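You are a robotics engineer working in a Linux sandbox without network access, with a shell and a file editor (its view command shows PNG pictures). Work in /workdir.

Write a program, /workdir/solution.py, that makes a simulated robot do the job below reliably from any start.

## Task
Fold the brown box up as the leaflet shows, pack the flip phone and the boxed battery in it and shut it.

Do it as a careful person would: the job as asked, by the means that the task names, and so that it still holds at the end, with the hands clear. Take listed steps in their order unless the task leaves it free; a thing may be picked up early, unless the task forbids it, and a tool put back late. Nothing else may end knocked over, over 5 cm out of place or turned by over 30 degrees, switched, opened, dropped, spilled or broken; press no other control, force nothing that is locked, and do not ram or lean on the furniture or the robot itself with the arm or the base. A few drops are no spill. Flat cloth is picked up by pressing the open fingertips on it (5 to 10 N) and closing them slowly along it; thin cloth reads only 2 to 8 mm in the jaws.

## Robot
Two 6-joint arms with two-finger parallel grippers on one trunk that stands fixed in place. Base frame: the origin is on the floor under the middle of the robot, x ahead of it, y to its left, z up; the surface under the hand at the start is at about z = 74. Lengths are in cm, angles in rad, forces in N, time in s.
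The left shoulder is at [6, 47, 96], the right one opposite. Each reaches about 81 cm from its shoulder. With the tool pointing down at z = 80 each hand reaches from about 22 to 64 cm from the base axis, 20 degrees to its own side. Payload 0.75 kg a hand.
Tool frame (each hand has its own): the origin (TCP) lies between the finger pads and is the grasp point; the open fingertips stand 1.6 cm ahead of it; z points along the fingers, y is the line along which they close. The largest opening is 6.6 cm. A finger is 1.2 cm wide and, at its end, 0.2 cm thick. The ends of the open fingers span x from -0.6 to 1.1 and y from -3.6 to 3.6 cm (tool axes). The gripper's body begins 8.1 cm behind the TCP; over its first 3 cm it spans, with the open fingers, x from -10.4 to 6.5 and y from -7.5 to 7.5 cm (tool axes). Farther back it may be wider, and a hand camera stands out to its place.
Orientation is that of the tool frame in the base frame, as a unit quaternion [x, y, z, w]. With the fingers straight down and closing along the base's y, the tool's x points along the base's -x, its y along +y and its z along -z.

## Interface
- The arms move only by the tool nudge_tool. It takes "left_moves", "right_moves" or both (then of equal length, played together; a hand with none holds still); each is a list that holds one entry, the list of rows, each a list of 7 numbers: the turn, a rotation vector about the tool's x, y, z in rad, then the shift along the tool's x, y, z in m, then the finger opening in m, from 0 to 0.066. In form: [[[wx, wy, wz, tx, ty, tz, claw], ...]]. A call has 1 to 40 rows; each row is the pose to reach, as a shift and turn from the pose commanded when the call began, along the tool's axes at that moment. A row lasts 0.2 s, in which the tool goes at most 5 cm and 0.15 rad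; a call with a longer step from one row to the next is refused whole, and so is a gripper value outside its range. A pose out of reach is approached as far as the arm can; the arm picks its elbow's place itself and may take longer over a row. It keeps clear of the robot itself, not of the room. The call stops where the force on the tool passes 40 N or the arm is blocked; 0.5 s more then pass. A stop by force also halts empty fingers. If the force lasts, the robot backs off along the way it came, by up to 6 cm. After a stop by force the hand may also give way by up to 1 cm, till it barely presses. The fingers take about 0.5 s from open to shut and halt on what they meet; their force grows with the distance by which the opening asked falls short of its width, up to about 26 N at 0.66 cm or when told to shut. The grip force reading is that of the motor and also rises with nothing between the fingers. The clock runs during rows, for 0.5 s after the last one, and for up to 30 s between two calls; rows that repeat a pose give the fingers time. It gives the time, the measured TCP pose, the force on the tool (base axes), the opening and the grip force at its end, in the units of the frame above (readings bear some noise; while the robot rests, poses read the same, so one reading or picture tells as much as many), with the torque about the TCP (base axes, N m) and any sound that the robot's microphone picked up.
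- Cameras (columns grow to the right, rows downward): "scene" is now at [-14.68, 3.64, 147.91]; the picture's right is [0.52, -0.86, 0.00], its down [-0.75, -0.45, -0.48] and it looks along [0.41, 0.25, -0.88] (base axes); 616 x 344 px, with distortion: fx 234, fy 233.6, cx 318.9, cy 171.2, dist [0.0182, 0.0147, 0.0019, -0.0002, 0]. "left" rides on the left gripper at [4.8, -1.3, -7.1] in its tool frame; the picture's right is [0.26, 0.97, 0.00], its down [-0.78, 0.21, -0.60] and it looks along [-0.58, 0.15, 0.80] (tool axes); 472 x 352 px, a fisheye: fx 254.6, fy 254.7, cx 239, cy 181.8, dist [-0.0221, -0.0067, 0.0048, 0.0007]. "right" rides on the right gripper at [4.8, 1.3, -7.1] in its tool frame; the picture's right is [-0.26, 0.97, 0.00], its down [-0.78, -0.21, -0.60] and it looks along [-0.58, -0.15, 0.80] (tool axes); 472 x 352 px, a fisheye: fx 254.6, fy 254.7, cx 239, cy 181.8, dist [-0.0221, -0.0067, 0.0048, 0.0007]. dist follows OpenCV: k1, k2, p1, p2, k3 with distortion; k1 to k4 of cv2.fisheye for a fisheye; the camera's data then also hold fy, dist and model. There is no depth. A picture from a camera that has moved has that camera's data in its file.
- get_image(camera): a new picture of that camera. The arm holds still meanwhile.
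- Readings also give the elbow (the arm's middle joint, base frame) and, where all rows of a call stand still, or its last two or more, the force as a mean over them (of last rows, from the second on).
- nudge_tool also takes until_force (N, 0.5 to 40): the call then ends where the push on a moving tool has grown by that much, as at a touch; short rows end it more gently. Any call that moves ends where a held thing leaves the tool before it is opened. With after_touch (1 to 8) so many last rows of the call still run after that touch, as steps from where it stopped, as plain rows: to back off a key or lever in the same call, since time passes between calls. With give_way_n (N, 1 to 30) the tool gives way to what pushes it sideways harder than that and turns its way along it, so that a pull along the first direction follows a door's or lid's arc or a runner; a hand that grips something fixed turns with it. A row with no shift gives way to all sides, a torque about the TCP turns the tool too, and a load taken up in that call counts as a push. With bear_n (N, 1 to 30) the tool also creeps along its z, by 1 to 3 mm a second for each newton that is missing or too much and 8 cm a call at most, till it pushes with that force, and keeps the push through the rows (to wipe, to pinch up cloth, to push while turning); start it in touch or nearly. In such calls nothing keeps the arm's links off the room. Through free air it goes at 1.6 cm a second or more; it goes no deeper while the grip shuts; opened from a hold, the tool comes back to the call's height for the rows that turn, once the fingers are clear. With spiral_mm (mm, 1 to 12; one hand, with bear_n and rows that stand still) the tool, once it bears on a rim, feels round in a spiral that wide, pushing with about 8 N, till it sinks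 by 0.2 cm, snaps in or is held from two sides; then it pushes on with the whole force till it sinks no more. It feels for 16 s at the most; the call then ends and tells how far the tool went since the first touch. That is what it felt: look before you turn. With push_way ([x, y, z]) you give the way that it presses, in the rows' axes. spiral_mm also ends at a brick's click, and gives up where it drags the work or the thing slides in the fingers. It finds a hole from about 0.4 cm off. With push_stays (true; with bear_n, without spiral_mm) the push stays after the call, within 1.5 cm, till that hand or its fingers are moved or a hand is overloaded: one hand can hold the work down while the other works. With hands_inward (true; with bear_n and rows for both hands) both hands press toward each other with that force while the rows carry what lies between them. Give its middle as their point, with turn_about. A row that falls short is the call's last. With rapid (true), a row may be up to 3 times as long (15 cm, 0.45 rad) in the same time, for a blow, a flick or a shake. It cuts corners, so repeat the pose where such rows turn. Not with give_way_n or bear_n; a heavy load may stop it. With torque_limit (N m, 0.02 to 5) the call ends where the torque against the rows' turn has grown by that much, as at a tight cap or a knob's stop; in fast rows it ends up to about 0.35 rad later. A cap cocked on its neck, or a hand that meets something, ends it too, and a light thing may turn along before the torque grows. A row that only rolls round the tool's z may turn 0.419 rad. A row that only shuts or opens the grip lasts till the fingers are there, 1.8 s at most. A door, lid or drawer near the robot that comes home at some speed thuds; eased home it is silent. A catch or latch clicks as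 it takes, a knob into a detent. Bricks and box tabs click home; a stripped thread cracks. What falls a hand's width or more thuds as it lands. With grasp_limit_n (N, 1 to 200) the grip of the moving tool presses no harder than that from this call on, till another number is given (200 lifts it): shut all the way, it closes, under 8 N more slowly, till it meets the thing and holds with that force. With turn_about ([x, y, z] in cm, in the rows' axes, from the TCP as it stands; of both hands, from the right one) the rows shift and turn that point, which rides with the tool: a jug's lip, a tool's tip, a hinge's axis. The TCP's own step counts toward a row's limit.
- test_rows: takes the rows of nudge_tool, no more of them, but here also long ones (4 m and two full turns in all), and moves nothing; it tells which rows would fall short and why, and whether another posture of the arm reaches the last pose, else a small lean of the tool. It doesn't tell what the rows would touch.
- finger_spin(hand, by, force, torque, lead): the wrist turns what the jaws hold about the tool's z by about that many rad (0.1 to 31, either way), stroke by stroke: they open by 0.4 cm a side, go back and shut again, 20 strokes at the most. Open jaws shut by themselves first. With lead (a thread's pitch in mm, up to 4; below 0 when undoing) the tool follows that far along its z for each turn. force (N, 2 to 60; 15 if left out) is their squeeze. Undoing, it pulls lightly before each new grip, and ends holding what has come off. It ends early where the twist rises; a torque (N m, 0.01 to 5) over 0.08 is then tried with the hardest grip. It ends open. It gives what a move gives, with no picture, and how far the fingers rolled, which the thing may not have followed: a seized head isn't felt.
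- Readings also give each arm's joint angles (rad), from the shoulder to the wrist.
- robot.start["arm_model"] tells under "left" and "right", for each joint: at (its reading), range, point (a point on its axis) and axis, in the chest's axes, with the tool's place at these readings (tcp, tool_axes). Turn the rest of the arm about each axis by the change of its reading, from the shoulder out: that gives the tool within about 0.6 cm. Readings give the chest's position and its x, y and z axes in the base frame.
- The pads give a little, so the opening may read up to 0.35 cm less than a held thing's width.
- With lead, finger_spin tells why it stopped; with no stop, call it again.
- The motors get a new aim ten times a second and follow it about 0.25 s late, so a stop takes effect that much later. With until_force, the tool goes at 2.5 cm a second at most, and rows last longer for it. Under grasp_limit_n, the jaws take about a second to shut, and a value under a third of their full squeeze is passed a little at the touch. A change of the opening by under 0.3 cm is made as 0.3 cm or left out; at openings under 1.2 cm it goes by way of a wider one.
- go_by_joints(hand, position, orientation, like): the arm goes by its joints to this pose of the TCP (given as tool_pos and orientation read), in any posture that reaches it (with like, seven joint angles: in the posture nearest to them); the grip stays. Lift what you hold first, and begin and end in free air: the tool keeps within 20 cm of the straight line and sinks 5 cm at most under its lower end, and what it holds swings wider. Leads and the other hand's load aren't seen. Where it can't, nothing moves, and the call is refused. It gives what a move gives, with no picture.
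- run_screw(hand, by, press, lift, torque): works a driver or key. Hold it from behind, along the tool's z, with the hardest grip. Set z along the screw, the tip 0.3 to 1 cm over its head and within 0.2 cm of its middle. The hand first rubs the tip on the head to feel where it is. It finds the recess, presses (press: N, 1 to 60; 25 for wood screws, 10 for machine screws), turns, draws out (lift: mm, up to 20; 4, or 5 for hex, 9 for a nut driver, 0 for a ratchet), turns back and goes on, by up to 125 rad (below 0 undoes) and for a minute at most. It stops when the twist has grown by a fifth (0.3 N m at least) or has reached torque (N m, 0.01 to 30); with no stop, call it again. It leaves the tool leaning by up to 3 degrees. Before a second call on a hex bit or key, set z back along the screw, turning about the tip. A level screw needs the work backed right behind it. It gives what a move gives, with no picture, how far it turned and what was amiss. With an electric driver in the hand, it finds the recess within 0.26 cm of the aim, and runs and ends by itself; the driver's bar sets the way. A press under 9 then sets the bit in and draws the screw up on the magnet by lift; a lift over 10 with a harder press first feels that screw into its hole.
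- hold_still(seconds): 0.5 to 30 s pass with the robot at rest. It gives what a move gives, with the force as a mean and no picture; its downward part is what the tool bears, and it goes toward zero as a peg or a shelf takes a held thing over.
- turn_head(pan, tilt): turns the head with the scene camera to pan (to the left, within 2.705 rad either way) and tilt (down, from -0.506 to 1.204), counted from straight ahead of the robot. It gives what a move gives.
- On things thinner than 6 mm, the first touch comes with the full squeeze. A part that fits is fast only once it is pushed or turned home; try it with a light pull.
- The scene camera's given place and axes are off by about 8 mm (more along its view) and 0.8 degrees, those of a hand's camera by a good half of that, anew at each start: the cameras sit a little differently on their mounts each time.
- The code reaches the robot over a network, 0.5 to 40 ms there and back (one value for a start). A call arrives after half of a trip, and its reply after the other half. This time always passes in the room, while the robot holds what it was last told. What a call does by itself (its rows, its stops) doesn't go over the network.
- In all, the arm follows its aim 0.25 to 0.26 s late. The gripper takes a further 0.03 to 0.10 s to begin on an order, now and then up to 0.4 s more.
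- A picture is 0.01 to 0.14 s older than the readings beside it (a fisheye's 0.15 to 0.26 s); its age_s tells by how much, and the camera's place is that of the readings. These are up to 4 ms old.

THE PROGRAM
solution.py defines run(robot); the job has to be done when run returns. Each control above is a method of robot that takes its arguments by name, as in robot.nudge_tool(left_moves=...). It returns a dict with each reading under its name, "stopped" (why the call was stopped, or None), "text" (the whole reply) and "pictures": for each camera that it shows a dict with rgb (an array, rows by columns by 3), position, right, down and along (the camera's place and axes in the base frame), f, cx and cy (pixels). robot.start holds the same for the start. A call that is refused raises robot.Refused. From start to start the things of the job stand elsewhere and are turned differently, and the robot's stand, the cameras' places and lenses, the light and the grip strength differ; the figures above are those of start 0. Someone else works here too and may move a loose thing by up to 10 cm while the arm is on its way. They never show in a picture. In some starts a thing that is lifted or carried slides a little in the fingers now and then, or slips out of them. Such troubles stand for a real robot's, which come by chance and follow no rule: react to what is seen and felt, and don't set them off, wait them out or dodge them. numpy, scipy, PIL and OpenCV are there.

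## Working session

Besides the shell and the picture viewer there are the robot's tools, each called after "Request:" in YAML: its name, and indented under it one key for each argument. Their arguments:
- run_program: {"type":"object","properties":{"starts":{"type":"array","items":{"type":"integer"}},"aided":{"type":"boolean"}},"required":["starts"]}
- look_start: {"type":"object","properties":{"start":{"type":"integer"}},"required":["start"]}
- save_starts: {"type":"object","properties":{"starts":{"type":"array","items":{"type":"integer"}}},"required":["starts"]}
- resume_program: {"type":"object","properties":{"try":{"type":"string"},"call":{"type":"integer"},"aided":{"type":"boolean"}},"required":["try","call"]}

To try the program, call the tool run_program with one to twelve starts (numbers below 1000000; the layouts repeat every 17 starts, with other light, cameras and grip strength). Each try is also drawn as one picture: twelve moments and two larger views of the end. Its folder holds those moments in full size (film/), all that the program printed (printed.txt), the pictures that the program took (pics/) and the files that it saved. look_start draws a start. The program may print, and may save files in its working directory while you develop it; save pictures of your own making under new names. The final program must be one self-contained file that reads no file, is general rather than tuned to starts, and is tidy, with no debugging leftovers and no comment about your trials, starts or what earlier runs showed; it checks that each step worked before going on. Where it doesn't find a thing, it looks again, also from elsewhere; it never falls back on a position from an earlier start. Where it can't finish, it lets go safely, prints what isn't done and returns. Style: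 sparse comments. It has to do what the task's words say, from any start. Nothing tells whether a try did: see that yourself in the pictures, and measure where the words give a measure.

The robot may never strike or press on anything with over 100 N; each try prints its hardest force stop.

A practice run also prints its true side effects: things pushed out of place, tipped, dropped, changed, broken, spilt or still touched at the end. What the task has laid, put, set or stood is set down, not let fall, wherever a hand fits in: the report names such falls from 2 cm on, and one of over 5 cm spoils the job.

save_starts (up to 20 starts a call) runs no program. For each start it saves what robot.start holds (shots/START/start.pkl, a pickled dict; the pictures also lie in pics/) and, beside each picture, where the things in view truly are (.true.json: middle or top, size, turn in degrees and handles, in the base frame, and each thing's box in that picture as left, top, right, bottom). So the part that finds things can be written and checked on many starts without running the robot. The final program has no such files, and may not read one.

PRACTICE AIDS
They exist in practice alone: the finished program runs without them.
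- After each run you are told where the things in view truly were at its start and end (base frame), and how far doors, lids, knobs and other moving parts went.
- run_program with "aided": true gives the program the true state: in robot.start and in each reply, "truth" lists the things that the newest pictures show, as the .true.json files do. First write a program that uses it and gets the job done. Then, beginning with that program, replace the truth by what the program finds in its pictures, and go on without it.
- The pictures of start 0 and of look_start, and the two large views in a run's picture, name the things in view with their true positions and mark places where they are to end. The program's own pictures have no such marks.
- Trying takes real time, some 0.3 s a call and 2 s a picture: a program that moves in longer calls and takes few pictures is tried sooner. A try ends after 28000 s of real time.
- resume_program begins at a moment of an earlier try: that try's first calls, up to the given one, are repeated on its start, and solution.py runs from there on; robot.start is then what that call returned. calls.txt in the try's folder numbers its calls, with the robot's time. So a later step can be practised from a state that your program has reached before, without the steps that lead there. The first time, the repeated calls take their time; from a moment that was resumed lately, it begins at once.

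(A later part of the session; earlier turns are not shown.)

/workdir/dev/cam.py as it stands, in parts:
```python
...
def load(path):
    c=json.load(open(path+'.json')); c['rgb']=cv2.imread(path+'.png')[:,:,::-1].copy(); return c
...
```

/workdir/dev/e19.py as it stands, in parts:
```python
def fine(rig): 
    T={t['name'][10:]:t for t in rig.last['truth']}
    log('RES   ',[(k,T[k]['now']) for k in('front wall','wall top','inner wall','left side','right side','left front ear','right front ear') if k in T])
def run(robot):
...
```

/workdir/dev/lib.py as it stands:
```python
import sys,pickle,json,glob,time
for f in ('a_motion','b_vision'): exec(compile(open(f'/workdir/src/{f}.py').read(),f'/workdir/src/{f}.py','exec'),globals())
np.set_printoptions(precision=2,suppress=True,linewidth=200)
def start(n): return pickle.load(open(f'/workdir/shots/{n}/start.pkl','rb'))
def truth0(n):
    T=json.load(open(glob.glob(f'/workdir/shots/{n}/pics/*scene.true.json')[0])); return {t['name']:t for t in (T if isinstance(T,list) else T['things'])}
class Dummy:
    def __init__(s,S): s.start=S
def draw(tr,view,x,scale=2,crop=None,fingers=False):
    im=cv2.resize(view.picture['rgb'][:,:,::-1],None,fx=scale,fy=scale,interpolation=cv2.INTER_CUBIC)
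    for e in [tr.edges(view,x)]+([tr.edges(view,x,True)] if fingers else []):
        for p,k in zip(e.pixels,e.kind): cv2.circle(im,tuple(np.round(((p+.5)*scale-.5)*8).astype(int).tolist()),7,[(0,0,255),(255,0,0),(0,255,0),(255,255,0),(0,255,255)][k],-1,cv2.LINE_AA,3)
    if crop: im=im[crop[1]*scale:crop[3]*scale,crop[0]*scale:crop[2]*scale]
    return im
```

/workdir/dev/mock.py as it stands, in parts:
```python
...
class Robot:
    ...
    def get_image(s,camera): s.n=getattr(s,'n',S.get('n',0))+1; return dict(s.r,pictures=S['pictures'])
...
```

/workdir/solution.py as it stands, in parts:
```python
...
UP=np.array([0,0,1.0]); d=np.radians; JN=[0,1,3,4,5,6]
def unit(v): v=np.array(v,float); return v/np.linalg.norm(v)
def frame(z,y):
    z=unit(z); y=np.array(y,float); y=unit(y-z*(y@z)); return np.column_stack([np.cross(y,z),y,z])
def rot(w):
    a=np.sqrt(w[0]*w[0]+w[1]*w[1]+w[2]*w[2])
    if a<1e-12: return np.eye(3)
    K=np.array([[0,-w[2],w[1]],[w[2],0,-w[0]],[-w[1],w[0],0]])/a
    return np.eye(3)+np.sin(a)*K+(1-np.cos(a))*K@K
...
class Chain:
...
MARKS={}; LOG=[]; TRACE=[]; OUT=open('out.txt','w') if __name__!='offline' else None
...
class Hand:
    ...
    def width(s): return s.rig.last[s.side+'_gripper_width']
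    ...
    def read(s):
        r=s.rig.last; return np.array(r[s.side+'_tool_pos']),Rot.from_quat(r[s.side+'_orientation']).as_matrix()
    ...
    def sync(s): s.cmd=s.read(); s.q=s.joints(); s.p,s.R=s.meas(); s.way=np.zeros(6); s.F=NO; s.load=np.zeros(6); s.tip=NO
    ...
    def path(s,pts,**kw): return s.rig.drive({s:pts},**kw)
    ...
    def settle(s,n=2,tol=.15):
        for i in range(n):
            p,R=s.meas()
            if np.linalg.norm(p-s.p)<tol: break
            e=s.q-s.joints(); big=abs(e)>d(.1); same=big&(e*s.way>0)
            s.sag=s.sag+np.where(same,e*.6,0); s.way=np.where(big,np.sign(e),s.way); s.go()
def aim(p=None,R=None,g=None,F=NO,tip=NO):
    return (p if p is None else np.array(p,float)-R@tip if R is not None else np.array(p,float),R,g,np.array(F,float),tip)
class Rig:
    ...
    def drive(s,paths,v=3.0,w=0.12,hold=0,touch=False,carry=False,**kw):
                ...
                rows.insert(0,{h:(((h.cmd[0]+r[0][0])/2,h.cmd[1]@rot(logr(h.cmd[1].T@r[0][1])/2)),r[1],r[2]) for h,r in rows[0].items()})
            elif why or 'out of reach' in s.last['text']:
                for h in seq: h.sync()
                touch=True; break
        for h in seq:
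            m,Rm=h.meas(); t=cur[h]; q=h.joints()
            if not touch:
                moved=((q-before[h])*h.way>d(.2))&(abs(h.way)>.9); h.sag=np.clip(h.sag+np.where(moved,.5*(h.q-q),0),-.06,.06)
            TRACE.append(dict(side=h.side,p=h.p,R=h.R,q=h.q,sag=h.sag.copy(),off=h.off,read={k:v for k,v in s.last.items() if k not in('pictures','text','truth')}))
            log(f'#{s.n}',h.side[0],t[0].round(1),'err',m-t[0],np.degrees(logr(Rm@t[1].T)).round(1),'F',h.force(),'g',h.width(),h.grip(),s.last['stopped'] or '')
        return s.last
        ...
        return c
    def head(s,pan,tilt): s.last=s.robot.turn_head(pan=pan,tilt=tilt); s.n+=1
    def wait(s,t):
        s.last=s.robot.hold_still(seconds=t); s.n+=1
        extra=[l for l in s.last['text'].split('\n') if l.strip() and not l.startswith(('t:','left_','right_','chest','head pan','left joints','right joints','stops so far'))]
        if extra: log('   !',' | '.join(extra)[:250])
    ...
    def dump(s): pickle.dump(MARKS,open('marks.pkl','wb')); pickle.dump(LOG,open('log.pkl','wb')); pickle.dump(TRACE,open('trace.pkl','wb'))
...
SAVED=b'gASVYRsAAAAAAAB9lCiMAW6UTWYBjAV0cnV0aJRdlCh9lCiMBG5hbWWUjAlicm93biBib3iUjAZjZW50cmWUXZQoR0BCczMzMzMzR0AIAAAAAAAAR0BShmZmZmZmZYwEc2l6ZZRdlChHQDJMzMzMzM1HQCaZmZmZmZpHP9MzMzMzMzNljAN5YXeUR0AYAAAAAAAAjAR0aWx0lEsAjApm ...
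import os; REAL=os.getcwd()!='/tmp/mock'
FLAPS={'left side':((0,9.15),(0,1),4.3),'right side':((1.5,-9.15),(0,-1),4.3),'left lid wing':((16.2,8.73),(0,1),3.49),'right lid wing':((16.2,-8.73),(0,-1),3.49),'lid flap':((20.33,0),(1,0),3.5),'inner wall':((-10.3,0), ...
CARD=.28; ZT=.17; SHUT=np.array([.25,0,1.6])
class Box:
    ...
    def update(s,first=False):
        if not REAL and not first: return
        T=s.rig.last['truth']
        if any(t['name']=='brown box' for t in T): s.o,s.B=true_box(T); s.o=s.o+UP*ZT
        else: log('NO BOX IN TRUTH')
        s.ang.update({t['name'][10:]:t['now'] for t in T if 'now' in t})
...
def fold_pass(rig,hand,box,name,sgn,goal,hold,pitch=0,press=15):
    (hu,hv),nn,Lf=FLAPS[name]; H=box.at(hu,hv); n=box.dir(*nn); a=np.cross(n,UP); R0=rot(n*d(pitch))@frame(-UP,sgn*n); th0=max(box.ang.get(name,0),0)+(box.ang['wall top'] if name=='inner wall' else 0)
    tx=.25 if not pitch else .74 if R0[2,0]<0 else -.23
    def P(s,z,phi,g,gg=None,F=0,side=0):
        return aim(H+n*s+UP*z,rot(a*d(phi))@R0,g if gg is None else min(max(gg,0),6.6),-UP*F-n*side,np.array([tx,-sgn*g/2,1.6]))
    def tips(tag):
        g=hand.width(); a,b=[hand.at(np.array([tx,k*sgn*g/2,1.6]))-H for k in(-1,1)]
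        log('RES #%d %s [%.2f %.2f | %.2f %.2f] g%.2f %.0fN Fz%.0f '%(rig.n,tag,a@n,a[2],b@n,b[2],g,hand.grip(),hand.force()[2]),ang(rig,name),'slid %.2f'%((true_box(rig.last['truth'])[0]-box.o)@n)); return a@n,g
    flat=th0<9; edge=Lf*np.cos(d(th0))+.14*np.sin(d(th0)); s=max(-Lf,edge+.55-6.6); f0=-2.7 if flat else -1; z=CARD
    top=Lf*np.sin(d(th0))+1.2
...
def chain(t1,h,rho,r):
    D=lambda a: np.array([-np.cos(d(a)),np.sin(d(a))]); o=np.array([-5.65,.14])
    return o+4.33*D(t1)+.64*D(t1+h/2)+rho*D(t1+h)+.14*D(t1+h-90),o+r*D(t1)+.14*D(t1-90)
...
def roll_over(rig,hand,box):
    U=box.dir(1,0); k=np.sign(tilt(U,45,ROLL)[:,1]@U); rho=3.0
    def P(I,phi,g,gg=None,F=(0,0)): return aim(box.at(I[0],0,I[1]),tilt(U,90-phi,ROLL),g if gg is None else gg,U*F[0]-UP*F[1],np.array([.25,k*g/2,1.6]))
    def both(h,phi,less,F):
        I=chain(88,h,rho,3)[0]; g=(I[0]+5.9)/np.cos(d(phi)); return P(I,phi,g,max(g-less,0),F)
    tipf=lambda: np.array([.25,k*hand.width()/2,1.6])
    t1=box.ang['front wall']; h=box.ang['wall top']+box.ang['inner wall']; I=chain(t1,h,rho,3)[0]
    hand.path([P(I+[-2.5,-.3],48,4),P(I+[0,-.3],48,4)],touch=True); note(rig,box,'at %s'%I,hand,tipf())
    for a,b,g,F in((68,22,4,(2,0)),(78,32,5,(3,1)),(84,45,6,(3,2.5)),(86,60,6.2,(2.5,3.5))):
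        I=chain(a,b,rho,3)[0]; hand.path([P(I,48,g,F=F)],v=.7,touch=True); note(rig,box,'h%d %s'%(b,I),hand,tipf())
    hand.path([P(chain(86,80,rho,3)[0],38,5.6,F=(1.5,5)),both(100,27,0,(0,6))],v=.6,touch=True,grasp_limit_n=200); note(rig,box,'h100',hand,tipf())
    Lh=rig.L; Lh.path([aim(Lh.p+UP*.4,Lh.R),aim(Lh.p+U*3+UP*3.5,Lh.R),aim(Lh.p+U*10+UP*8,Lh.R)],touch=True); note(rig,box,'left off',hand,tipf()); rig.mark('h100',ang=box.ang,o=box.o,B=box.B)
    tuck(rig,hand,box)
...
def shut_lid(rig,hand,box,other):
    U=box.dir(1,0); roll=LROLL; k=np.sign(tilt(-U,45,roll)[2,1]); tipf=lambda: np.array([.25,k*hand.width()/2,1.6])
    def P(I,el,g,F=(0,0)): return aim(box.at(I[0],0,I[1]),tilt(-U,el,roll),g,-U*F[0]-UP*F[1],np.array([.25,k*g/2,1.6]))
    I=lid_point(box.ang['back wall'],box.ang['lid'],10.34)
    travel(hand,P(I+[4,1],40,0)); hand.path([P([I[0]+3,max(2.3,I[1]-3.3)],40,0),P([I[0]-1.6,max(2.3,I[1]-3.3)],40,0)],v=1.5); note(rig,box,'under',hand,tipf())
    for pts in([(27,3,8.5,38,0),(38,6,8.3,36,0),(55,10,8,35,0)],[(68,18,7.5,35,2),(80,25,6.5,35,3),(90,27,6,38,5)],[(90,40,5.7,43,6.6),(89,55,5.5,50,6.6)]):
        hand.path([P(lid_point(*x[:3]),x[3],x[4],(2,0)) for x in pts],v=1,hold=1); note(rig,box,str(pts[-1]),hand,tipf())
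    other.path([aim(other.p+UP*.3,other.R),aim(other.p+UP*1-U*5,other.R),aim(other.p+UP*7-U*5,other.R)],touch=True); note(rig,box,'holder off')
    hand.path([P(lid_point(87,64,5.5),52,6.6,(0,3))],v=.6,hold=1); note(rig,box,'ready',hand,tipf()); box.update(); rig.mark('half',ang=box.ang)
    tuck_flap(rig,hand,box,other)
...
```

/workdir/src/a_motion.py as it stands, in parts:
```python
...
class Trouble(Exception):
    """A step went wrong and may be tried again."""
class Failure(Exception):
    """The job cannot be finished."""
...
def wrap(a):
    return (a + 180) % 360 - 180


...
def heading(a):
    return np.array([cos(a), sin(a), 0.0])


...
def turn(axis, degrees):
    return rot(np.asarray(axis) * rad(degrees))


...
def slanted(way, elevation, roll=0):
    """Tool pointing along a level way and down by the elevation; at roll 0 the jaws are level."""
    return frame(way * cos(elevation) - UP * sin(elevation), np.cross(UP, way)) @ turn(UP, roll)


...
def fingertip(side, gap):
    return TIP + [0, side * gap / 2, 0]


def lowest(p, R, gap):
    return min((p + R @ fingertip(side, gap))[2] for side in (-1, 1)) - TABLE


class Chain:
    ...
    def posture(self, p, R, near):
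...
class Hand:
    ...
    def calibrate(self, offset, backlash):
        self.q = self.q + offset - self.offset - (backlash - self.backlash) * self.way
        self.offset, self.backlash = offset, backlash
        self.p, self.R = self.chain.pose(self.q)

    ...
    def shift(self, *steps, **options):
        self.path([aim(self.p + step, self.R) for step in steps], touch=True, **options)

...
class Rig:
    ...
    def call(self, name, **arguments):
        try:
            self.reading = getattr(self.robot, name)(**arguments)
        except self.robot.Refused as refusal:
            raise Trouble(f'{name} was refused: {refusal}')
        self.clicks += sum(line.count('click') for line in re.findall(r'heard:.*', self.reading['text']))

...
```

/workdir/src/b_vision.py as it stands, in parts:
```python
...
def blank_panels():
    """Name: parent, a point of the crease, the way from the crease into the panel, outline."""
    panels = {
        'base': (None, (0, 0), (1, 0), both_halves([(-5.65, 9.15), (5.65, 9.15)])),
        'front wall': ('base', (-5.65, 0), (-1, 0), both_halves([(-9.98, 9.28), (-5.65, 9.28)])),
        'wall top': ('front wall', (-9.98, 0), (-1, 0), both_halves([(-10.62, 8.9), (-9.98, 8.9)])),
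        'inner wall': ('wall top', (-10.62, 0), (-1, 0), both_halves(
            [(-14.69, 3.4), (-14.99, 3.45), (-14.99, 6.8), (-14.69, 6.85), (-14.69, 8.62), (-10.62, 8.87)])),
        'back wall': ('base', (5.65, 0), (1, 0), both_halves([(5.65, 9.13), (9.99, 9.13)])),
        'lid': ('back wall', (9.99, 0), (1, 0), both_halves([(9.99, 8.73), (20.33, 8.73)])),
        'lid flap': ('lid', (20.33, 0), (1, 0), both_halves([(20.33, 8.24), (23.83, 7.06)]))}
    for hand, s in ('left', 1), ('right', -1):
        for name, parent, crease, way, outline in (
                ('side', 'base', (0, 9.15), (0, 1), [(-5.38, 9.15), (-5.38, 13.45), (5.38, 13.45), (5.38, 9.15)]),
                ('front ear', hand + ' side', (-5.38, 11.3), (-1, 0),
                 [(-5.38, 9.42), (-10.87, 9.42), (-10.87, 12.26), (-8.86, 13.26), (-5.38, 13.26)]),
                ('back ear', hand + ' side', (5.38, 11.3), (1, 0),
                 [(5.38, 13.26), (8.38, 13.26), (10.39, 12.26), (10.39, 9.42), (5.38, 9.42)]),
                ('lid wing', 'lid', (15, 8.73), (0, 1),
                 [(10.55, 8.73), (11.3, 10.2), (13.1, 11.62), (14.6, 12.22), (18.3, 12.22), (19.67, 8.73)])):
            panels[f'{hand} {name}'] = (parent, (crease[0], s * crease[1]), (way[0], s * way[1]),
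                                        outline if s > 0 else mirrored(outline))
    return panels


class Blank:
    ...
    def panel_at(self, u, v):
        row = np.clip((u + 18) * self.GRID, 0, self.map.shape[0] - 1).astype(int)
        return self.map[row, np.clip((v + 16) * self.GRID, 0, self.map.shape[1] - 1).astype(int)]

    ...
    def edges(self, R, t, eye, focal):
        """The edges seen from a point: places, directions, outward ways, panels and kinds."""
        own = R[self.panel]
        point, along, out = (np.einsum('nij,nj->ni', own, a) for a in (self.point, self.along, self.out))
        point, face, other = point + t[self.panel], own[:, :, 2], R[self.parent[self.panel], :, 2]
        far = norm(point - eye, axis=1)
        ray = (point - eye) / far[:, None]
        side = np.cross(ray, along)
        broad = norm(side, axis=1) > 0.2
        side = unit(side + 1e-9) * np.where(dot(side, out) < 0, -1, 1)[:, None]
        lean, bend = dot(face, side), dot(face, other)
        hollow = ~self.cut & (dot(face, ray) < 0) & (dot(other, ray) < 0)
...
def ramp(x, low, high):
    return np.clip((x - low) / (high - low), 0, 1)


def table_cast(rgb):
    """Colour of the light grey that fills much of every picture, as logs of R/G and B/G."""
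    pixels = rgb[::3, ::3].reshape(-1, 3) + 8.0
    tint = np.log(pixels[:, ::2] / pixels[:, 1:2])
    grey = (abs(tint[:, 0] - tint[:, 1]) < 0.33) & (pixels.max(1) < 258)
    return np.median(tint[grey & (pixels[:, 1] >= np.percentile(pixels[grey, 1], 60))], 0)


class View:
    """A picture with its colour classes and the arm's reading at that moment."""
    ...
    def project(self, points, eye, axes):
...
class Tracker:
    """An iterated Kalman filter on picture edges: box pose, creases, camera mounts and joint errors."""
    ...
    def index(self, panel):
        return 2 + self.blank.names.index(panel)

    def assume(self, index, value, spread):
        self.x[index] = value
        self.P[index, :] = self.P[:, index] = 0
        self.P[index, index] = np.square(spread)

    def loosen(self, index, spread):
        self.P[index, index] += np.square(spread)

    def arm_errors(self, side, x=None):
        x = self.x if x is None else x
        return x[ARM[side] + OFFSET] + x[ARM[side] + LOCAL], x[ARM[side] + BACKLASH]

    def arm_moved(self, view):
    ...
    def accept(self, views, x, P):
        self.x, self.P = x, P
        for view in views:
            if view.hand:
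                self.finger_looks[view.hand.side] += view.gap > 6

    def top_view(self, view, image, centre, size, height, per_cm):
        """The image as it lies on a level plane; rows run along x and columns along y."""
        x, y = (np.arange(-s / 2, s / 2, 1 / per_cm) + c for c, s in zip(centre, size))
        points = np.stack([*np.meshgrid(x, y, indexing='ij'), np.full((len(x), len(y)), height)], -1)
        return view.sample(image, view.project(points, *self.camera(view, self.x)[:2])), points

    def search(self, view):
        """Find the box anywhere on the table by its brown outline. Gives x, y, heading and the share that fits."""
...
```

```bash
cd /workdir/src; cat > c_things.py <<'E'
# ---------------------------------------------------------------- the things to pack

Thing = namedtuple('Thing', 'name hand length width height marks')
Place = namedtuple('Place', 'p heading')

# marks on the top face: colour class, weight, and the rectangle along and across the thing
PHONE = Thing('flip phone', 'left', 10.2, 5.1, 1.8, (
    ('purple', -0.3, -6.1, 6.1, 3.5), ('purple', 1, -5.0, 5.1, 2.5), ('purple', -1, -2.85, 0.35, 1.45),
    ('dark', 1, -2.85, 0.35, 1.45)))
BATTERY = Thing('boxed battery', 'right', 7.0, 4.2, 1.6, (
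    ('teal', -0.6, -3.5, 4.5, 3.1), ('teal', 1, 2.1, 3.5, 2.1),
    ('dark', -0.4, -1.6, 2.0, 1.7), ('dark', 1, -0.95, 1.3, 0.9)))


def corners(thing, place, margin=0.0):
    along, across = heading(place.heading), heading(place.heading + 90)
    return np.array([place.p + along * a * (thing.length / 2 + margin) + across * b * (thing.width / 2 + margin)
                     + UP * z for a in (-1, 1) for b in (-1, 1) for z in (0, thing.height)])


def stencils(thing, angle, per_cm):
    half = int((thing.length / 2 + 2) * per_cm)
    x, y = np.mgrid[-half:half + 1, -half:half + 1] / per_cm
    along, across = x * cos(angle) + y * sin(angle), y * cos(angle) - x * sin(angle)
    layers = {}
    for colour, weight, a, b, side in thing.marks:
        depth = np.minimum(np.minimum(along - a, b - along), side - abs(across))
        cover = ramp(depth * per_cm, -0.5, 0.5)
        layers[colour] = (layers.get(colour, 0) * (1 - cover) + weight * cover).astype(np.float32)
    return layers


def locate(tracker, view, thing, centre, size, floor, headings, per_cm):
    """Best match of the thing's top face in a level window: its place and a score of up to 1."""
    count, blobs = cv2.connectedComponents((view.dark > 0.5).astype(np.uint8))
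    fingers = np.isin(blobs, blobs[-1][blobs[-1] > 0]) if view.hand else np.zeros(blobs.shape, bool)
    clear = 1 - cv2.dilate(fingers.astype(np.float32), np.ones((5, 5)))
    size = np.add(size, thing.length + 4)
    layers = {}
    for colour in {mark[0] for mark in thing.marks}:
        layers[colour], points = tracker.top_view(view, getattr(view, colour) * clear, centre, size,
                                                  floor + thing.height, per_cm)
    best = (-np.inf,)
    for angle in headings:
        masks = stencils(thing, angle, per_cm)
        scores = [cv2.matchTemplate(layers[c], m, cv2.TM_CCORR) / m[m > 0].sum() for c, m in masks.items()]
        score = (sum(scores) + np.minimum(*scores)) / 3
        i, j = np.unravel_index(score.argmax(), score.shape)
        half = (len(points) - len(score)) // 2
        best = max(best, (score[i, j], *points[i + half, j + half, :2], angle))
    return Place(np.array([best[1], best[2], floor]), best[3]), best[0]


def locate_finely(tracker, view, thing, centre, size, floor):
    place, _ = locate(tracker, view, thing, centre, size, floor, range(0, 360, 10), 3)
    return locate(tracker, view, thing, place.p, (1.6, 1.6), floor, place.heading + np.arange(-10, 11, 2), 8)


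E
cat > d_job.py <<'E'
# ---------------------------------------------------------------- the job

TOUCH = 0.17
SIDES_STATION, HEM_STATION, WINGS_STATION, LID_STATION = (31.5, 13, 8), (38, 3, 84), (38.5, 3, 74), (37.5, 3, 88)
PARK = {'left': aim(np.array([35.0, 40, 97]), slanted(heading(-15), 80), OPEN),
        'right': aim(np.array([32.0, -22, 93]), slanted(heading(45), 80), OPEN)}
# a point of the crease, the way into the flap, and the flap's length
FLAPS = {'left side': ((1.5, 9.15), (0, 1), 4.3), 'right side': ((1.5, -9.15), (0, -1), 4.3),
         'left lid wing': ((16.2, 8.73), (0, 1), 3.49), 'right lid wing': ((16.2, -8.73), (0, -1), 3.49),
         'lid flap': ((20.33, 0), (1, 0), 3.5), 'inner wall': ((-10.3, 0), (-1, 0), 4.39)}
HAND_CORNERS = np.array([(x, s * y, z) for x, y, z in ((2.8, 7.5, -7.5), (-2.8, 7.5, -7.5), (6.8, 2.5, -7.4),
                                                       (-12, 2.3, -9)) for s in (-1, 1)])


def polar(angle):
    return np.array([cos(angle), sin(angle)])


def inner_wall_point(front, fold, reach=3.0):
    """u and z on the outside of the inner wall, with the front wall and both hem creases turned so far."""
    way = 4.33 * polar(front) + 0.64 * polar(front + fold / 2) + reach * polar(front + fold)
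    return (way + CARD / 2 * polar(front + fold - 90)) * [-1, 1] + [-5.65, CARD / 2]


def lid_point(back, lid, reach):
    return [5.65, CARD / 2] + 4.34 * polar(back) + reach * polar(back + lid) + CARD / 2 * polar(back + lid - 90)


def flap_point(back, lid, flap, off):
    way = 4.34 * polar(back) + 10.34 * polar(back + lid) + 2.4 * polar(back + lid + flap)
    return [5.65, CARD / 2] + way + (0.35 + off) * polar(back + lid + flap - 90)


class Job:
    def __init__(self, robot):
        self.rig = Rig(robot)
        self.left, self.right = self.rig.left, self.rig.right
        self.tracker = Tracker()
        self.casts = {name: table_cast(picture['rgb']) for name, picture in robot.start['pictures'].items()}
        self.places = {}
        self.held = None

    # ---- the box as last seen

    @property
    def axes(self):
        return rot(UP * self.tracker.x[2])

    @property
    def U(self):
        return self.axes[:, 0]

    @property
    def V(self):
        return self.axes[:, 1]

    def pose(self):
        return np.r_[self.tracker.x[:2], np.degrees(self.tracker.x[2])]

    def at(self, u, v, z=0.0):
        return np.r_[self.tracker.x[:2], TABLE + TOUCH] + self.axes @ (u, v, z)

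    def local(self, points):
        return (points - self.at(0, 0)) @ self.axes

    def angle(self, *panels):
        return np.degrees(sum(self.tracker.x[self.tracker.index(panel)] for panel in panels))

    def expect(self, panel, angle, spread):
        self.tracker.assume(self.tracker.index(panel), rad(angle), rad(spread))

    def disturb(self, shift, *panels):
        self.tracker.loosen(np.arange(3), np.r_[shift, shift, rad(3 * shift)])
        for panel in panels:
            self.tracker.loosen(self.tracker.index(panel), rad(1.8))

    def card_points(self):
        blank = self.tracker.blank
        R, t = blank.place(self.tracker.x[SHAPE])
        return np.einsum('nij,nj->ni', R[blank.panel], blank.point) + t[blank.panel]

    def safe_height(self):
        return max(6.5, self.card_points()[:, 2].max() - TABLE + 2)

    # ---- looking

    def view(self, hand=None):
        camera = hand.side if hand else 'scene'
        view = View(self.rig.robot.get_image(camera=camera)['pictures'][camera], self.casts[camera], hand)
        if hand:
            self.tracker.arm_moved(view)
        return view

    def track(self, views):
        for view in views:
            for thing, place in self.places.items():
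                pixels = view.project(corners(thing, place, 0.4), *self.tracker.camera(view, self.tracker.x)[:2])
                if abs(pixels).max() < 1000:
                    cv2.fillConvexPoly(view.hidden, cv2.convexHull(pixels.astype(np.int32)), 1)
        x, P, shares = self.tracker.fit(views)
        shares = [share for share in shares if not np.isnan(share)]
        if not shares or min(shares) < 0.55:
            return False
        self.tracker.accept(views, x, P)
        for hand in self.left, self.right:
            hand.calibrate(*self.tracker.arm_errors(hand.side))
        return True

    def look(self, *hands):
        """Fit the box to new pictures of these hands and of the scene camera."""
        self.disturb(0.05)
        views = [self.view(hand) for hand in hands] + [self.view()]
        if not (self.track(views) or self.find_box(views[-1]) and self.track(views)):
            raise Trouble('the box is not where it should be')
        return views

    def find_box(self, view):
        pose, share = self.tracker.search(view)
        if share < 0.35:
            return False
        self.tracker.assume(np.arange(3), pose, np.r_[1.2, 1.2, rad(4)])
        return self.track([view])

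    def approach(self, hand, goal):
        """Go to an aim that depends on the box, look from there, and follow if the box lies elsewhere."""
        for _ in range(3):
            self.travel(hand, goal())
            self.look(hand)
            if norm(goal().p - hand.p) < 2.5:
                return
        raise Trouble('the box keeps moving')

    def travel(self, hand, goal):
        hand.travel(goal, self.safe_height())

    def park(self, *hands):
        for hand in hands:
            if norm(hand.p - PARK[hand.side].p) > 2:
                hand.travel(PARK[hand.side], self.safe_height() + 4)

    def survey(self):
        for pan, tilt in (0.25, 0.95), (0.6, 1.0), (-0.1, 1.0):
            self.rig.call('turn_head', pan=pan, tilt=tilt)
            self.park(self.right, self.left)
            if self.find_box(self.view()):
                break
        else:
            raise Trouble('the box is not in sight')
        for hand, views in ((self.left, ((0, 85, -30), (25, 62, 0), (0, 85, 45), (-35, 52, 0), (-40, 52, -80), (10, 80, -50))),
                            (self.right, ((0, 70, 0), (-20, 55, 0), (0, 72, -50), (25, 55, 0), (25, 50, 80), (5, 72, 50)))):
            shoulder = hand.chain.points[1] * [1, 1, 0] + UP * TABLE
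            way = self.at(2, 0) - shoulder
            target = shoulder + unit(way) * np.clip(norm(way), 45, 62)
            for swing, elevation, roll in views:
                R = slanted(unit(turn(UP, swing) @ way), elevation, roll)
                self.travel(hand, aim(target - R[:, 2] * 13 / sin(elevation), R, OPEN, tip=TIP))
                self.look(hand)
            self.park(hand)

    # ---- moving the box

    def upright(self, hand, point, line):
        """The sense along a level line that suits the wrist for jaws pointing down, and the tool's axes."""
        inward = hand.chain.points[1] - point
        sense = 1 if frame(-UP, line)[:, 0] @ inward > 0 else -1
        return sense, frame(-UP, sense * line)

    def slide_box(self, station, within=1.5):
        """Press both fingertips on the base and slide the box over the table."""
        hand, station = self.left, np.array(station, float)
        for _ in range(4):
            if (abs(self.pose() - station) < (within, within, 3 * within)).all():
                return

            def tips(pose, z, push=ZERO):
                point = np.r_[pose[:2], TABLE + TOUCH + z] + 1.5 * heading(pose[2])
                return aim(point, frame(-UP, heading(pose[2] + 90)), OPEN, push, TIP)

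            self.approach(hand, lambda: tips(self.pose(), 7))
            start, down = self.pose(), -9 * UP
            hand.path([tips(start, 1.2)])
            hand.settle()
            hand.path([tips(start, CARD), tips(start, CARD, down)], step=0.6)
            pull = unit(np.r_[(station - start)[:2], 0] + 1e-6) * min(3, norm((station - start)[:2]))
            hand.path([tips(pose, CARD, down + pull) for pose in np.linspace(start, station, 8)], step=1, swing=0.07)
            end = np.r_[(hand.at(TIP) - 1.5 * heading(station[2]))[:2], station[2]]
            hand.path([tips(end, CARD, down), tips(end, CARD + 0.3), tips(end, 7)], touch=True, hold=2)
            self.tracker.x[:3] = *end[:2], rad(end[2])
            self.disturb(1.0)
            self.look(hand)
        raise Trouble('the box does not slide to its place')

    def hold_down(self, hand, u, v, way, elevation, gap, force=15):
        tip = np.array([0.74, 0, 1.6])

        def tips(z, push=0):
            return aim(self.at(u, v, CARD + z), slanted(way * self.U, elevation), gap, -UP * push, tip)

        self.approach(hand, lambda: tips(7))
        hand.path([tips(1.2)])
        hand.settle()
        hand.path([tips(0), tips(0, force)], step=0.6)
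        self.disturb(0.2)

    def let_go(self, hand):
        hand.shift(UP * 0.3, UP * 8)

    # ---- sides, wings and flap

    def bend(self, hand, name, goal, dwell):
        """One pass: the inner finger presses beside the crease while the outer one brings the flap up."""
        crease, way, length = FLAPS[name]
        panels = ('wall top', name) if name == 'inner wall' else (name,)
        sense = self.upright(hand, self.at(*crease), self.axes @ (*way, 0))[0]
        press = 15

        def start():
            angle = max(self.angle(*panels), 0)
            edge = length * cos(angle) + CARD / 2 * sin(angle)
            return angle, edge, max(-length, edge + 0.55 - OPEN)

        def jaws(s, z, lean, gap, asked=None, down=0, back=0):
            out = self.axes @ (*way, 0)
            return aim(self.at(*crease, z) + out * s, turn(np.cross(out, UP), lean) @ frame(-UP, sense * out),
                       gap if asked is None else np.clip(asked, 0, OPEN), -UP * down - out * back,
                       fingertip(-sense, gap))

        def felt():
            gap = hand.width()
            return (hand.at(fingertip(-sense, gap)) - self.at(*crease)) @ self.axes @ (*way, 0), gap

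        def span(lean):
            high = max(0, length * sin(angle) - 0.2)
            return -s * cos(lean) + np.sqrt(max(length ** 2 - (high - s * sin(lean)) ** 2, 0))

        def on_face(fold):
            x, z = min(2.6, -0.68 * s) * polar(fold) + CARD / 2 * polar(fold - 90) - (s, CARD / 2)
            return np.degrees(np.arctan2(z, x)), np.hypot(x, z)

        if norm(jaws(start()[2], 6.5, 0, OPEN).p - hand.p) > 2.5 or hand.R[:, 1] @ self.axes @ (*way, 0) * sense < 0.9:
            self.approach(hand, lambda: jaws(start()[2], 6.5, 0, OPEN))
        angle, edge, s = start()
        flat = angle < 9
        first = -2.7 if flat else -1
        hand.path([jaws(s, length * sin(angle) + 1.2, first, OPEN)])
        hand.settle()
        hand.path([jaws(s, CARD, first, OPEN), jaws(s, CARD, first, OPEN, down=press - 3)], step=0.6)
        self.disturb(0.8)
        hand.path([jaws(s, CARD, first, edge - s, edge - s - 0.8, press, 2 * flat)], hold=3,
                  grasp_limit_n=200 if flat else 18)
        s, gap = felt()
        if angle < 27:
            lean = 32 if flat else 40
            self.expect(name, *((6, 5) if name == 'inner wall' else (angle + 16, 11)))
            leans = np.r_[np.arange(first + 1, 3, 1.0), np.linspace(4, lean, 8)]
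            hand.path([jaws(s, CARD, f, span(f), span(f) - 1.1, press) for f in leans], hold=6, grasp_limit_n=15)
        else:
            self.expect(name, max(angle, 0.54 * goal), 13)
            lean, narrow = on_face(min(goal, 120))
            gaps = [(f, max(span(f), narrow)) for f in np.linspace(0, lean, 9)[1:]]
            hand.path([jaws(s, CARD, f, g, g - 0.6, press) for f, g in gaps]
                      + [jaws(s, CARD, lean, g, g - 0.5, press) for g in np.arange(gaps[-1][1] - 0.5, narrow, -0.5)])
            gaps = [on_face(fold) for fold in np.linspace(min(goal, 120), goal, 4)]
            hand.path([jaws(s, CARD, f, g, g - 0.35, press) for f, g in gaps], hold=2, grasp_limit_n=200)
            lean = gaps[-1][0]
            self.rig.wait(dwell)
        s, gap = felt()
        hand.path([jaws(s, CARD, lean, g, down=12) for g in np.linspace(gap, OPEN, int((OPEN - gap) / 0.6) + 2)[1:]]
                  + [jaws(s, CARD, lean / 2, OPEN, down=10), jaws(s, CARD + 0.5, 5, OPEN), jaws(s, 6.5, 0, OPEN)],
                  touch=True, hold=2)
        self.look(hand)

    def fold(self, name, goal, enough, dwell):
        for _ in range(9):
            if self.angle(name) > enough:
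                return
            self.bend(self.left, name, goal, dwell)
        raise Trouble(f'the {name} does not stay up')

    def fold_sides(self):
        for name in 'left side', 'right side':
            if self.angle(name) < 80:
                self.slide_box(SIDES_STATION, 2.5)
                self.fold(name, 142, 80, 8)

    def fold_lid_flaps(self):
        for name, goal, enough, dwell in (('right lid wing', 160, 90, 6), ('left lid wing', 160, 90, 6),
                                          ('lid flap', 108, 52, 3)):
            if self.angle(name) < enough:
                self.slide_box(WINGS_STATION, 2)
                self.fold(name, goal, enough, dwell)

    # ---- ears

    def fold_ear(self, hand, end, side, pitch):
        """Sweep an ear in with the outer finger, then clamp it toward its side with both."""
        wall = 'left side' if side > 0 else 'right side'
        name = wall[:-4] + ('front ear' if end < 0 else 'back ear')
        sense = self.upright(hand, self.at(0, 0), side * self.V)[0]

        def finger(place, z, gap, which):
            v = 9.15 + place[1] + min(z, 2.2) * cos(self.angle(wall))
            R = turn(end * self.V, pitch) @ frame(-UP, sense * side * self.V)
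            return aim(self.at(end * (5.38 + place[0]), side * v, z), R, gap, tip=fingertip(which * sense, gap))

        def arc(fold, reach, thick=0.0):
            off = CARD / 2 + 0.5 * abs(sin(fold)) + thick * max(cos(fold), 0)
            return reach * polar(-fold) + off * polar(90 - fold)

        def spread(fold):
            return np.clip(1.3 - arc(fold, reach, 0.9)[1], 0.5, OPEN)

        def clamp(fold, slack):
            return finger(arc(fold, reach), 2.0, slack - arc(fold, reach)[1], -1)

        for _ in range(5):
            if self.angle(name) > 82:
                return
            if self.angle(name) < 40:
                reach, z = (4.0, 1.3) if end < 0 else (3.2, 1.6)
                self.approach(hand, lambda: finger(arc(self.angle(name), reach) + (0, 1.2), 6.5, 4.5, 1))
                angle = self.angle(name)
                hand.path([finger(arc(angle, reach) + (0, 1.2), 5.5, 4.5, 1)])
                hand.settle()
                hand.path([finger(arc(angle, reach) + (0, 1.2), z, 4.5, 1)], step=1.5)
                self.expect(name, 50, 14)
                folds = np.r_[np.linspace(angle, 40, 7), np.linspace(40, 105, 7)]
                hand.path([finger(arc(f, reach), z, 4.5, 1) for f in folds], touch=True, hold=1)
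                hand.path([finger(arc(f, reach), z, 4.5, 1) for f in (80, 60, 35)]
                          + [finger(arc(30, reach), 6.5, 4.5, 1)], touch=True, hold=2)
            else:
                reach = 3.5 if end < 0 else 3.2
                if norm(finger(arc(30, reach), 6.5, 4.5, 1).p - hand.p) > 5:
                    self.approach(hand, lambda: finger(arc(30, reach), 6.5, 4.5, 1))
                angle = self.angle(name) - 20
                self.travel(hand, finger(arc(angle, reach, 0.9), 6.5, 0.5, -1))
                hand.path([finger(arc(angle, reach, 0.9), 2.0, 0.5, -1)], step=1.5)
                self.expect(name, 86, 10)
                hand.path([finger(arc(f, reach, 0.9), 2.0, spread(f), -1) for f in np.linspace(angle, 100, 6)],
                          touch=True)
                hand.path([clamp(f, CARD / 2 + max(0, (125 - f) / 15)) for f in np.linspace(100, 155, 9)[1:]],
                          touch=True, hold=2, grasp_limit_n=15)
                self.rig.wait(4)
                hand.path([clamp(f, 1) for f in np.linspace(155, 100, 5)[1:]]
                          + [finger(arc(75, reach), z, spread(100), -1) for z in (3, 6.5)], touch=True, hold=2)
            self.disturb(0.2, wall)
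            self.look(hand)
        raise Trouble(f'the {name} does not stay in')

    def fold_ears(self):
        for end, worker, holder, spot, pitches in ((-1, self.right, self.left, (9, -1.5, -1, 48), (18, 20)),
                                                   (1, self.left, self.right, (-8.5, 0, 1, 50), (12, 16))):
            which = ' front ear' if end < 0 else ' back ear'
            if min(self.angle('left' + which), self.angle('right' + which)) > 82:
                continue
            if (abs(self.pose() - HEM_STATION) > (2, 2, 6)).any():
                self.park(self.right)
                self.slide_box(HEM_STATION)
            self.hold_down(holder, *spot, OPEN)
            for side, pitch in zip((1, -1), pitches):
                self.fold_ear(worker, end, side, pitch)
            self.let_go(holder)
            self.park(worker)

    # ---- front wall and hem

    def raise_front_wall(self):
        hand = self.right
        if self.angle('wall top', 'inner wall') < 10:
            self.park(self.left)
        for _ in range(4):
            if self.angle('wall top', 'inner wall') < 10:
                self.expect('wall top', self.angle('wall top') + 2, 2)
                self.bend(hand, 'inner wall', 0, 0)

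        def tip(u, z, elevation):
            return aim(self.at(u, 0, z), slanted(self.U, elevation, 90), 0, tip=TIP)

        self.travel(hand, tip(-16, 6.5, 50))
        self.hold_down(self.left, 2.2, 0, -1, 48, 2, 18)
        self.approach(hand, lambda: tip(-16, 6.5, 50))
        hand.path([tip(-16, 1.2, 50)])
        hand.settle()
        hand.path([tip(-15.6, 0.2, 50), tip(-14.2, 0.2, 50)], step=0.6, touch=True)
        self.expect('front wall', 42, 15)
        hand.path([tip(-13.6, 1.2, 50), tip(-12.5, 3, 46), tip(-11, 3.9, 42), tip(-9.5, 4, 40), tip(-7.6, 3.4, 40),
                   tip(-5.75, 3.3, 40)], step=0.7, touch=True, hold=2)
        self.rig.wait(4)
        hand.path([tip(-8, 3, 40), tip(-13, 2.6, 42), tip(-14, 4, 45)], touch=True, hold=2)
        self.disturb(0.3, 'wall top', 'inner wall')
        self.look(hand)
        if self.angle('front wall') < 30:
            raise Trouble('the front wall did not come up')

    def over_hem(self, gap, lean, z, down, asked=None):
        """The jaws astride the front wall, with the inner finger's tip so high."""
        return aim(self.at(-5.7 + gap * cos(lean), 0, z), slanted(self.U, 90 - lean, 90),
                   gap if asked is None else asked, -UP * down, fingertip(self.inner_finger(), gap))

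    def inner_finger(self):
        return np.sign(slanted(self.U, 45, 90)[:, 1] @ self.U)

    def roll_hem(self):
        hand, U = self.right, self.U

        def finger(place, lean, gap, push=(0, 0)):
            return aim(self.at(place[0], 0, place[1]), slanted(U, 90 - lean, 90), gap, U * push[0] - UP * push[1],
                       fingertip(self.inner_finger(), gap))

        point = inner_wall_point(self.angle('front wall'), self.angle('wall top', 'inner wall'))
        hand.path([finger(point + (-2.5, -0.3), 48, 4), finger(point + (0, -0.3), 48, 4)], touch=True)
        for panel, angle in ('front wall', 75), ('wall top', 55), ('inner wall', 65):
            self.expect(panel, angle, 14)
        for front, fold, gap, push in ((68, 22, 4, (2, 0)), (78, 32, 5, (3, 1)), (84, 45, 6, (3, 2.5)),
                                       (86, 60, 6.2, (2.5, 3.5))):
            hand.path([finger(inner_wall_point(front, fold), 48, gap, push)], step=0.7, touch=True)
        point = inner_wall_point(88, 100)
        hand.path([finger(inner_wall_point(86, 80), 38, 5.6, (1.5, 5)),
                   finger(point, 27, (point[0] + 5.9) / cos(27), (0, 6))], step=0.6, touch=True, grasp_limit_n=200)
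        self.left.shift(UP * 0.4, U * 3 + UP * 3.5, U * 10 + UP * 8)
        # the nearly shut jaws slide down over the hem and turn it like a die
        for stage in ((3, 32, 4.9, 4), (1.9, 35, 5.05, 5), (1.8, 33, 4.5, 10), (1.65, 22, 3.9, 10), (1.5, 8, 3.0, 9),
                      (2.9, -2, 1.2, 3)):
            hand.path([self.over_hem(*stage)], step=0.4, hold=1)

    def seat_hem(self):
        """Clamp the hem, rock it so that the tabs find their slots, and press it home."""
        hand = self.right
        for gap in 2.9, 2.2, 1.6:
            hand.path([self.over_hem(gap, -2, 1.2, 0)], step=0.4, hold=2, touch=True)
        for stage in (-2, 1.2, 0), (-2, 0.8, 20), *((-12, 0.8, 20), (0, 0.8, 20)) * 3, (-12, 0.8, 20), (-2, 1, 0):
            hand.path([self.over_hem(0.92, *stage, 0)], step=0.6, hold=2, touch=True)
        hand.path([self.over_hem(2.5, -2, 1.2, 0)], step=0.6, hold=2, touch=True)
        hand.shift(UP * 5.5, hold=2)
        for panel in 'front wall', 'left side', 'right side', 'left front ear', 'right front ear':
            self.expect(panel, 90, 1.5)
        self.expect('wall top', 88, 2.5)
        self.expect('inner wall', 88, 2.5)
        self.disturb(0.8)
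        self.look(hand)

        def tips(z, down=0):
            return aim(self.at(-4.9, 0, 4.43 + z), slanted(self.U, 90), OPEN, -UP * down, TIP)

        self.approach(hand, lambda: tips(2.5))
        hand.path([tips(1)])
        hand.settle()
        hand.path([tips(0), tips(0, 15), tips(0, 28)], step=0.5, hold=2)
        hand.path([tips(0.5), tips(2.5)], touch=True, hold=2)
        self.disturb(0.3)
        self.look(hand)

    def fold_front(self):
        self.rig.clicks = 0
        self.raise_front_wall()
        self.roll_hem()
        for _ in range(3):
            self.seat_hem()
            if self.rig.clicks >= 2:
                return self.park(self.right)
            self.approach(self.right, lambda: self.over_hem(2.9, -2, 6.5, 0))
        raise Trouble('the tabs did not click home')

    # ---- phone and battery

    def hand_for(self, thing):
        return getattr(self, thing.hand)

    def find(self, thing):
        """Look for a thing with the scene camera, then with the hands out of the way, then with its hand."""
        hand = self.hand_for(thing)
        for attempt in range(3):
            if attempt:
                self.park(self.right, self.left)
            view = self.view(hand if attempt == 2 else None)
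            place, score = locate_finely(self.tracker, view, thing, (41, 15), (42, 88), TABLE)
            if score > 0.4:
                self.places[thing] = place = place._replace(p=np.r_[place.p[:2], self.floor(place.p)])
                return place
        raise Trouble(f'the {thing.name} is not in sight')

    def floor(self, point):
        u, v, _ = self.local(point)
        return TABLE + CARD * (self.tracker.blank.panel_at(u, v) >= 0)

    def grip_axes(self, hand, source, target):
        """Tool axes for taking and for setting down, and the turn of the thing between them."""
        options = []
        for sense in 1, -1:
            for flip in 0, 180:
                for lean in 0, 12, -12, 24, -24:
                    R = frame(-UP, sense * heading(source.heading + 90)) @ turn((0, 1, 0), lean)
                    spin = wrap(target.heading + flip - source.heading)
                    ends = (source.p, R), (target.p, turn(UP, spin) @ R)
                    bodies = np.vstack([p + (HAND_CORNERS - TIP) @ axes.T for p, axes in ends])
                    stretch = max(norm(p - axes[:, 2] * 21.6 + UP * z - hand.chain.points[1])
                                  for p, axes in ends for z in (0, 8))
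                    postures = [hand.chain.posture(p - axes @ TIP, axes, hand.q) for p, axes in ends]
                    if any(q is None for q in postures) or abs(postures[1][5] - postures[0][5]) > 2.6:
                        continue
                    cost = (sum(abs(q[5]) for q in postures) + abs(lean) / 6 + 5 * max(0, stretch - 57.5)
                            + 3 * np.maximum(0, np.minimum(21.5 - bodies[:, 0], 86 - bodies[:, 2])).max())
                    options.append((cost, R, spin))
        if not options:
            raise Trouble('a thing lies out of reach')
        return min(options, key=lambda option: option[0])[1:]

    def sight(self, thing, place, floor, size=8):
        hand = self.hand_for(thing)
        place, score = locate_finely(self.tracker, self.view(hand), thing, place.p, (size, size), floor)
        if score < 0.4:
            self.places.pop(thing, None)
            raise Trouble(f'the {thing.name} is not where it should be')
        self.places[thing] = place
        return place

    def take(self, thing, target):
        """Grip the thing across its width; gives its place and the turn that it needs."""
        hand, place = self.hand_for(thing), self.find(thing)
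        for _ in range(3):
            R, spin = self.grip_axes(hand, place, target)
            self.travel(hand, aim(place.p + UP * 7, R, OPEN, tip=TIP))
            before, place = place, self.sight(thing, place, place.p[2], 22)
            if norm(place.p - before.p) < 2.5 and abs(wrap(place.heading - before.heading)) < 25:
                break
        change = wrap(place.heading - before.heading)
        R, spin = turn(UP, change) @ R, spin - change
        boxed = place.p[2] > TABLE and self.angle('front wall') > 60
        gap = min(OPEN, thing.width + (0.9 if boxed else 1.8))
        hand.path([aim(place.p + UP * 5.5 if boxed else place.p + UP * 3, R, gap, tip=TIP)], hold=1)
        hand.settle()
        hand.path([aim(place.p + UP * 0.5, R, gap, tip=TIP)], step=1)
        hand.path([aim(gap=0)], hold=5, touch=True, grasp_limit_n=200)
        if abs(hand.width() - thing.width) > 0.45:
            raise Trouble(f'the jaws missed the {thing.name}')
        self.held = thing
        return place, spin

    def carry(self, thing, source, goal, spin):
        """Carry low, rising only over the card; ends above the goal."""
        hand, card = self.hand_for(thing), self.card_points()
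        R, aims = hand.R, []
        count = int(max(norm(goal - source) / 1.5, abs(spin) / 8)) + 2
        for f in np.linspace(0, 1, count):
            point = source + (goal - source) * f
            near = norm((card - point)[:, :2], axis=1) < thing.length / 2 + 5.5
            point[2] = max([TABLE + 0.3, *card[near, 2]]) + 1.8
            aims.append(aim(point, turn(UP, spin * f) @ R, 0, tip=TIP))
        hand.path(aims, step=1.5, swing=0.1, carry=True, hold=1)
        hand.settle()
        if hand.width() < thing.width - 0.6:
            raise Trouble(f'the {thing.name} slipped out')

    def set_down(self, thing, foot, R):
        hand = self.hand_for(thing)
        hand.path([aim(foot + UP * 0.9, R, 0, tip=TIP), aim(foot + UP * 0.35, R, 0, tip=TIP)], step=0.5, touch=True,
                  carry=True, hold=1)
        hand.path([aim(foot + UP * 0.5, R, thing.width + 0.8, tip=TIP)], touch=True, hold=3)
        self.held = None
        hand.shift(UP * 6.5)
        hand.path([aim(gap=OPEN)], hold=2)

    def set_aside(self, thing, target):
        place, spin = self.take(thing, target)
        self.carry(thing, place.p, target.p, spin)
        self.set_down(thing, target.p, self.hand_for(thing).R)
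        self.sight(thing, target, TABLE)
        self.park(self.hand_for(thing))

    def clear_table(self):
        spot = Place(np.array([51, -13.5, TABLE]), 90)
        if (corners(BATTERY, self.find(BATTERY))[:, :2] * [-1, 1] > [-48, -9.5]).any():
            self.set_aside(BATTERY, spot)
        if corners(PHONE, self.find(PHONE))[:, 1].min() < 33:
            self.set_aside(PHONE, Place(np.array([40, 42, TABLE]), 0))

    def packed(self, thing):
        if thing not in self.places:
            return False
        u, v, _ = self.local(corners(thing, self.places[thing])).T
        return abs(v).max() < 8.1 and -4.2 < u.min() and u.max() < 5.1

    def pack(self, thing, u, v, across, slide):
        hand = self.hand_for(thing)

        def target():
            return Place(self.at(u, v + slide, CARD - TOUCH), self.pose()[2] + across)

        for _ in range(3):
            if self.packed(thing):
                return self.park(hand)
            place, spin = self.take(thing, target())
            self.carry(thing, place.p, target().p, spin)
            tip = hand.at(TIP)
            place = self.sight(thing, Place(tip, 0), tip[2] - 0.5, 7)
            self.look(hand)
            spin = (target().heading - place.heading + 90) % 180 - 90
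            R = turn(UP, spin) @ hand.R
            foot = target().p + turn(UP, spin) @ (tip - place.p) * [1, 1, 0]
            hand.path([aim(np.r_[foot[:2], tip[2]], R, 0, tip=TIP)], step=0.8, carry=True)
            hand.path([aim(foot + UP * 1.4, R, 0, tip=TIP)], step=0.8, carry=True)
            hand.settle()
            self.set_down(thing, foot - self.V * slide, R)
            self.sight(thing, target(), TABLE + CARD)
            self.disturb(0.4)
            self.look(hand)
        raise Trouble(f'the {thing.name} does not lie well in the box')

    def pack_things(self):
        if not any(map(self.packed, (PHONE, BATTERY))):
            self.slide_box(LID_STATION)
            self.park(self.left)
        self.pack(BATTERY, 0.4, -4.9, 0, 0.4)
        self.pack(PHONE, 0.3, 2.3, 90, 1.1)

    # ---- lid

    def hold_hem(self):
        hand = self.right

        def tip(z, forward=0, down=0):
            return aim(self.at(-5.15, 0, 4.55 + z), slanted(self.U, 50, 90), 0, self.U * forward - UP * down, TIP)

        self.approach(hand, lambda: tip(2))
        hand.path([tip(1)])
        hand.settle()
        hand.path([tip(0), tip(0, 0, 12), tip(0, 6, 20)], step=0.6)
        self.disturb(0.2)

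    def lift_lid(self):
        """Swing lid and back wall up by a wing, so that they stay off the table."""
        hand = self.left

        def grip(swing, gap, z=0):
            wing = self.angle('right lid wing')
            point = self.axes @ (10.4, -8.63 - 2.8 * cos(wing), 2.8 * sin(wing))
            R = turn(-self.V, 0.35 * swing) @ turn(-self.U, wing - 88) @ frame(-UP, -self.V)
            return aim(self.at(5.65, 0, CARD / 2 + z) + turn(-self.V, swing) @ point, R, gap)

        self.approach(hand, lambda: grip(self.angle('back wall'), 3, 5))
        start = self.angle('back wall')
        hand.path([grip(start, 3, 3.2)])
        hand.settle()
        hand.path([grip(start, 3)], step=1.5)
        hand.path([grip(start, 0)], hold=3, grasp_limit_n=200, touch=True)
        self.expect('back wall', 23, 8)
        hand.path([grip(a, 0) for a in np.linspace(start, 62, 9)[1:]], touch=True)
        self.rig.wait(4)
        hand.path([grip(a, 0) for a in np.linspace(62, 28, 5)[1:]] + [grip(28, 3)], touch=True, hold=2)
        hand.path([grip(28, 3, 6)], touch=True, hold=2)
        self.disturb(0.2, 'lid')
        self.look(hand)

    def on_lid(self, place, elevation, gap, push=(0, 0)):
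        side = np.sign(slanted(-self.U, 45, -90)[2, 1])
        return aim(self.at(place[0], 0, place[1]), slanted(-self.U, elevation, -90), gap,
                   -self.U * push[0] - UP * push[1], fingertip(side, gap))

    def on_flap(self, back, lid, flap, off=0.0, push=(0, 0)):
        u, z = flap_point(back, lid, flap, off)
        return aim(self.at(u, 0, z), slanted(self.U, 50, 90), 0, self.U * push[0] - UP * push[1], TIP)

    def swing_lid(self):
        hand = self.left
        u, z = lid_point(self.angle('back wall'), self.angle('lid'), 10.34)
        self.travel(hand, self.on_lid((u + 4, z + 1), 40, 0))
        z = max(2.3, z - 3.3)
        hand.path([self.on_lid((u + 3, z), 40, 0), self.on_lid((u - 1.6, z), 40, 0)], step=1.5)
        self.expect('back wall', 50, 14)
        self.expect('lid', 35, 14)
        hand.path([self.on_lid(lid_point(back, lid, reach), elevation, gap, (2, 0))
                   for back, lid, reach, elevation, gap in (
                       (27, 3, 8.5, 38, 0), (38, 6, 8.3, 36, 0), (55, 10, 8, 35, 0), (68, 18, 7.5, 35, 2),
                       (80, 25, 6.5, 35, 3), (90, 27, 6, 38, 5), (90, 40, 5.7, 43, OPEN), (89, 55, 5.5, 50, OPEN))],
                  step=1, hold=1)
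        self.right.shift(UP * 0.3, UP - self.U * 5, UP * 7 - self.U * 5)
        hand.path([self.on_lid(lid_point(87, 64, 5.5), 52, OPEN, (0, 3))], step=0.6, hold=1)
        self.expect('back wall', 90, 2.5)
        self.expect('lid', 62, 5)
        self.disturb(0.3)
        self.look(self.right)

    def tuck_flap(self):
        """The right finger bends the flap in behind the front wall while the left hand brings the lid down."""
        left, right = self.left, self.right
        now = self.angle('back wall'), self.angle('lid'), self.angle('lid flap')
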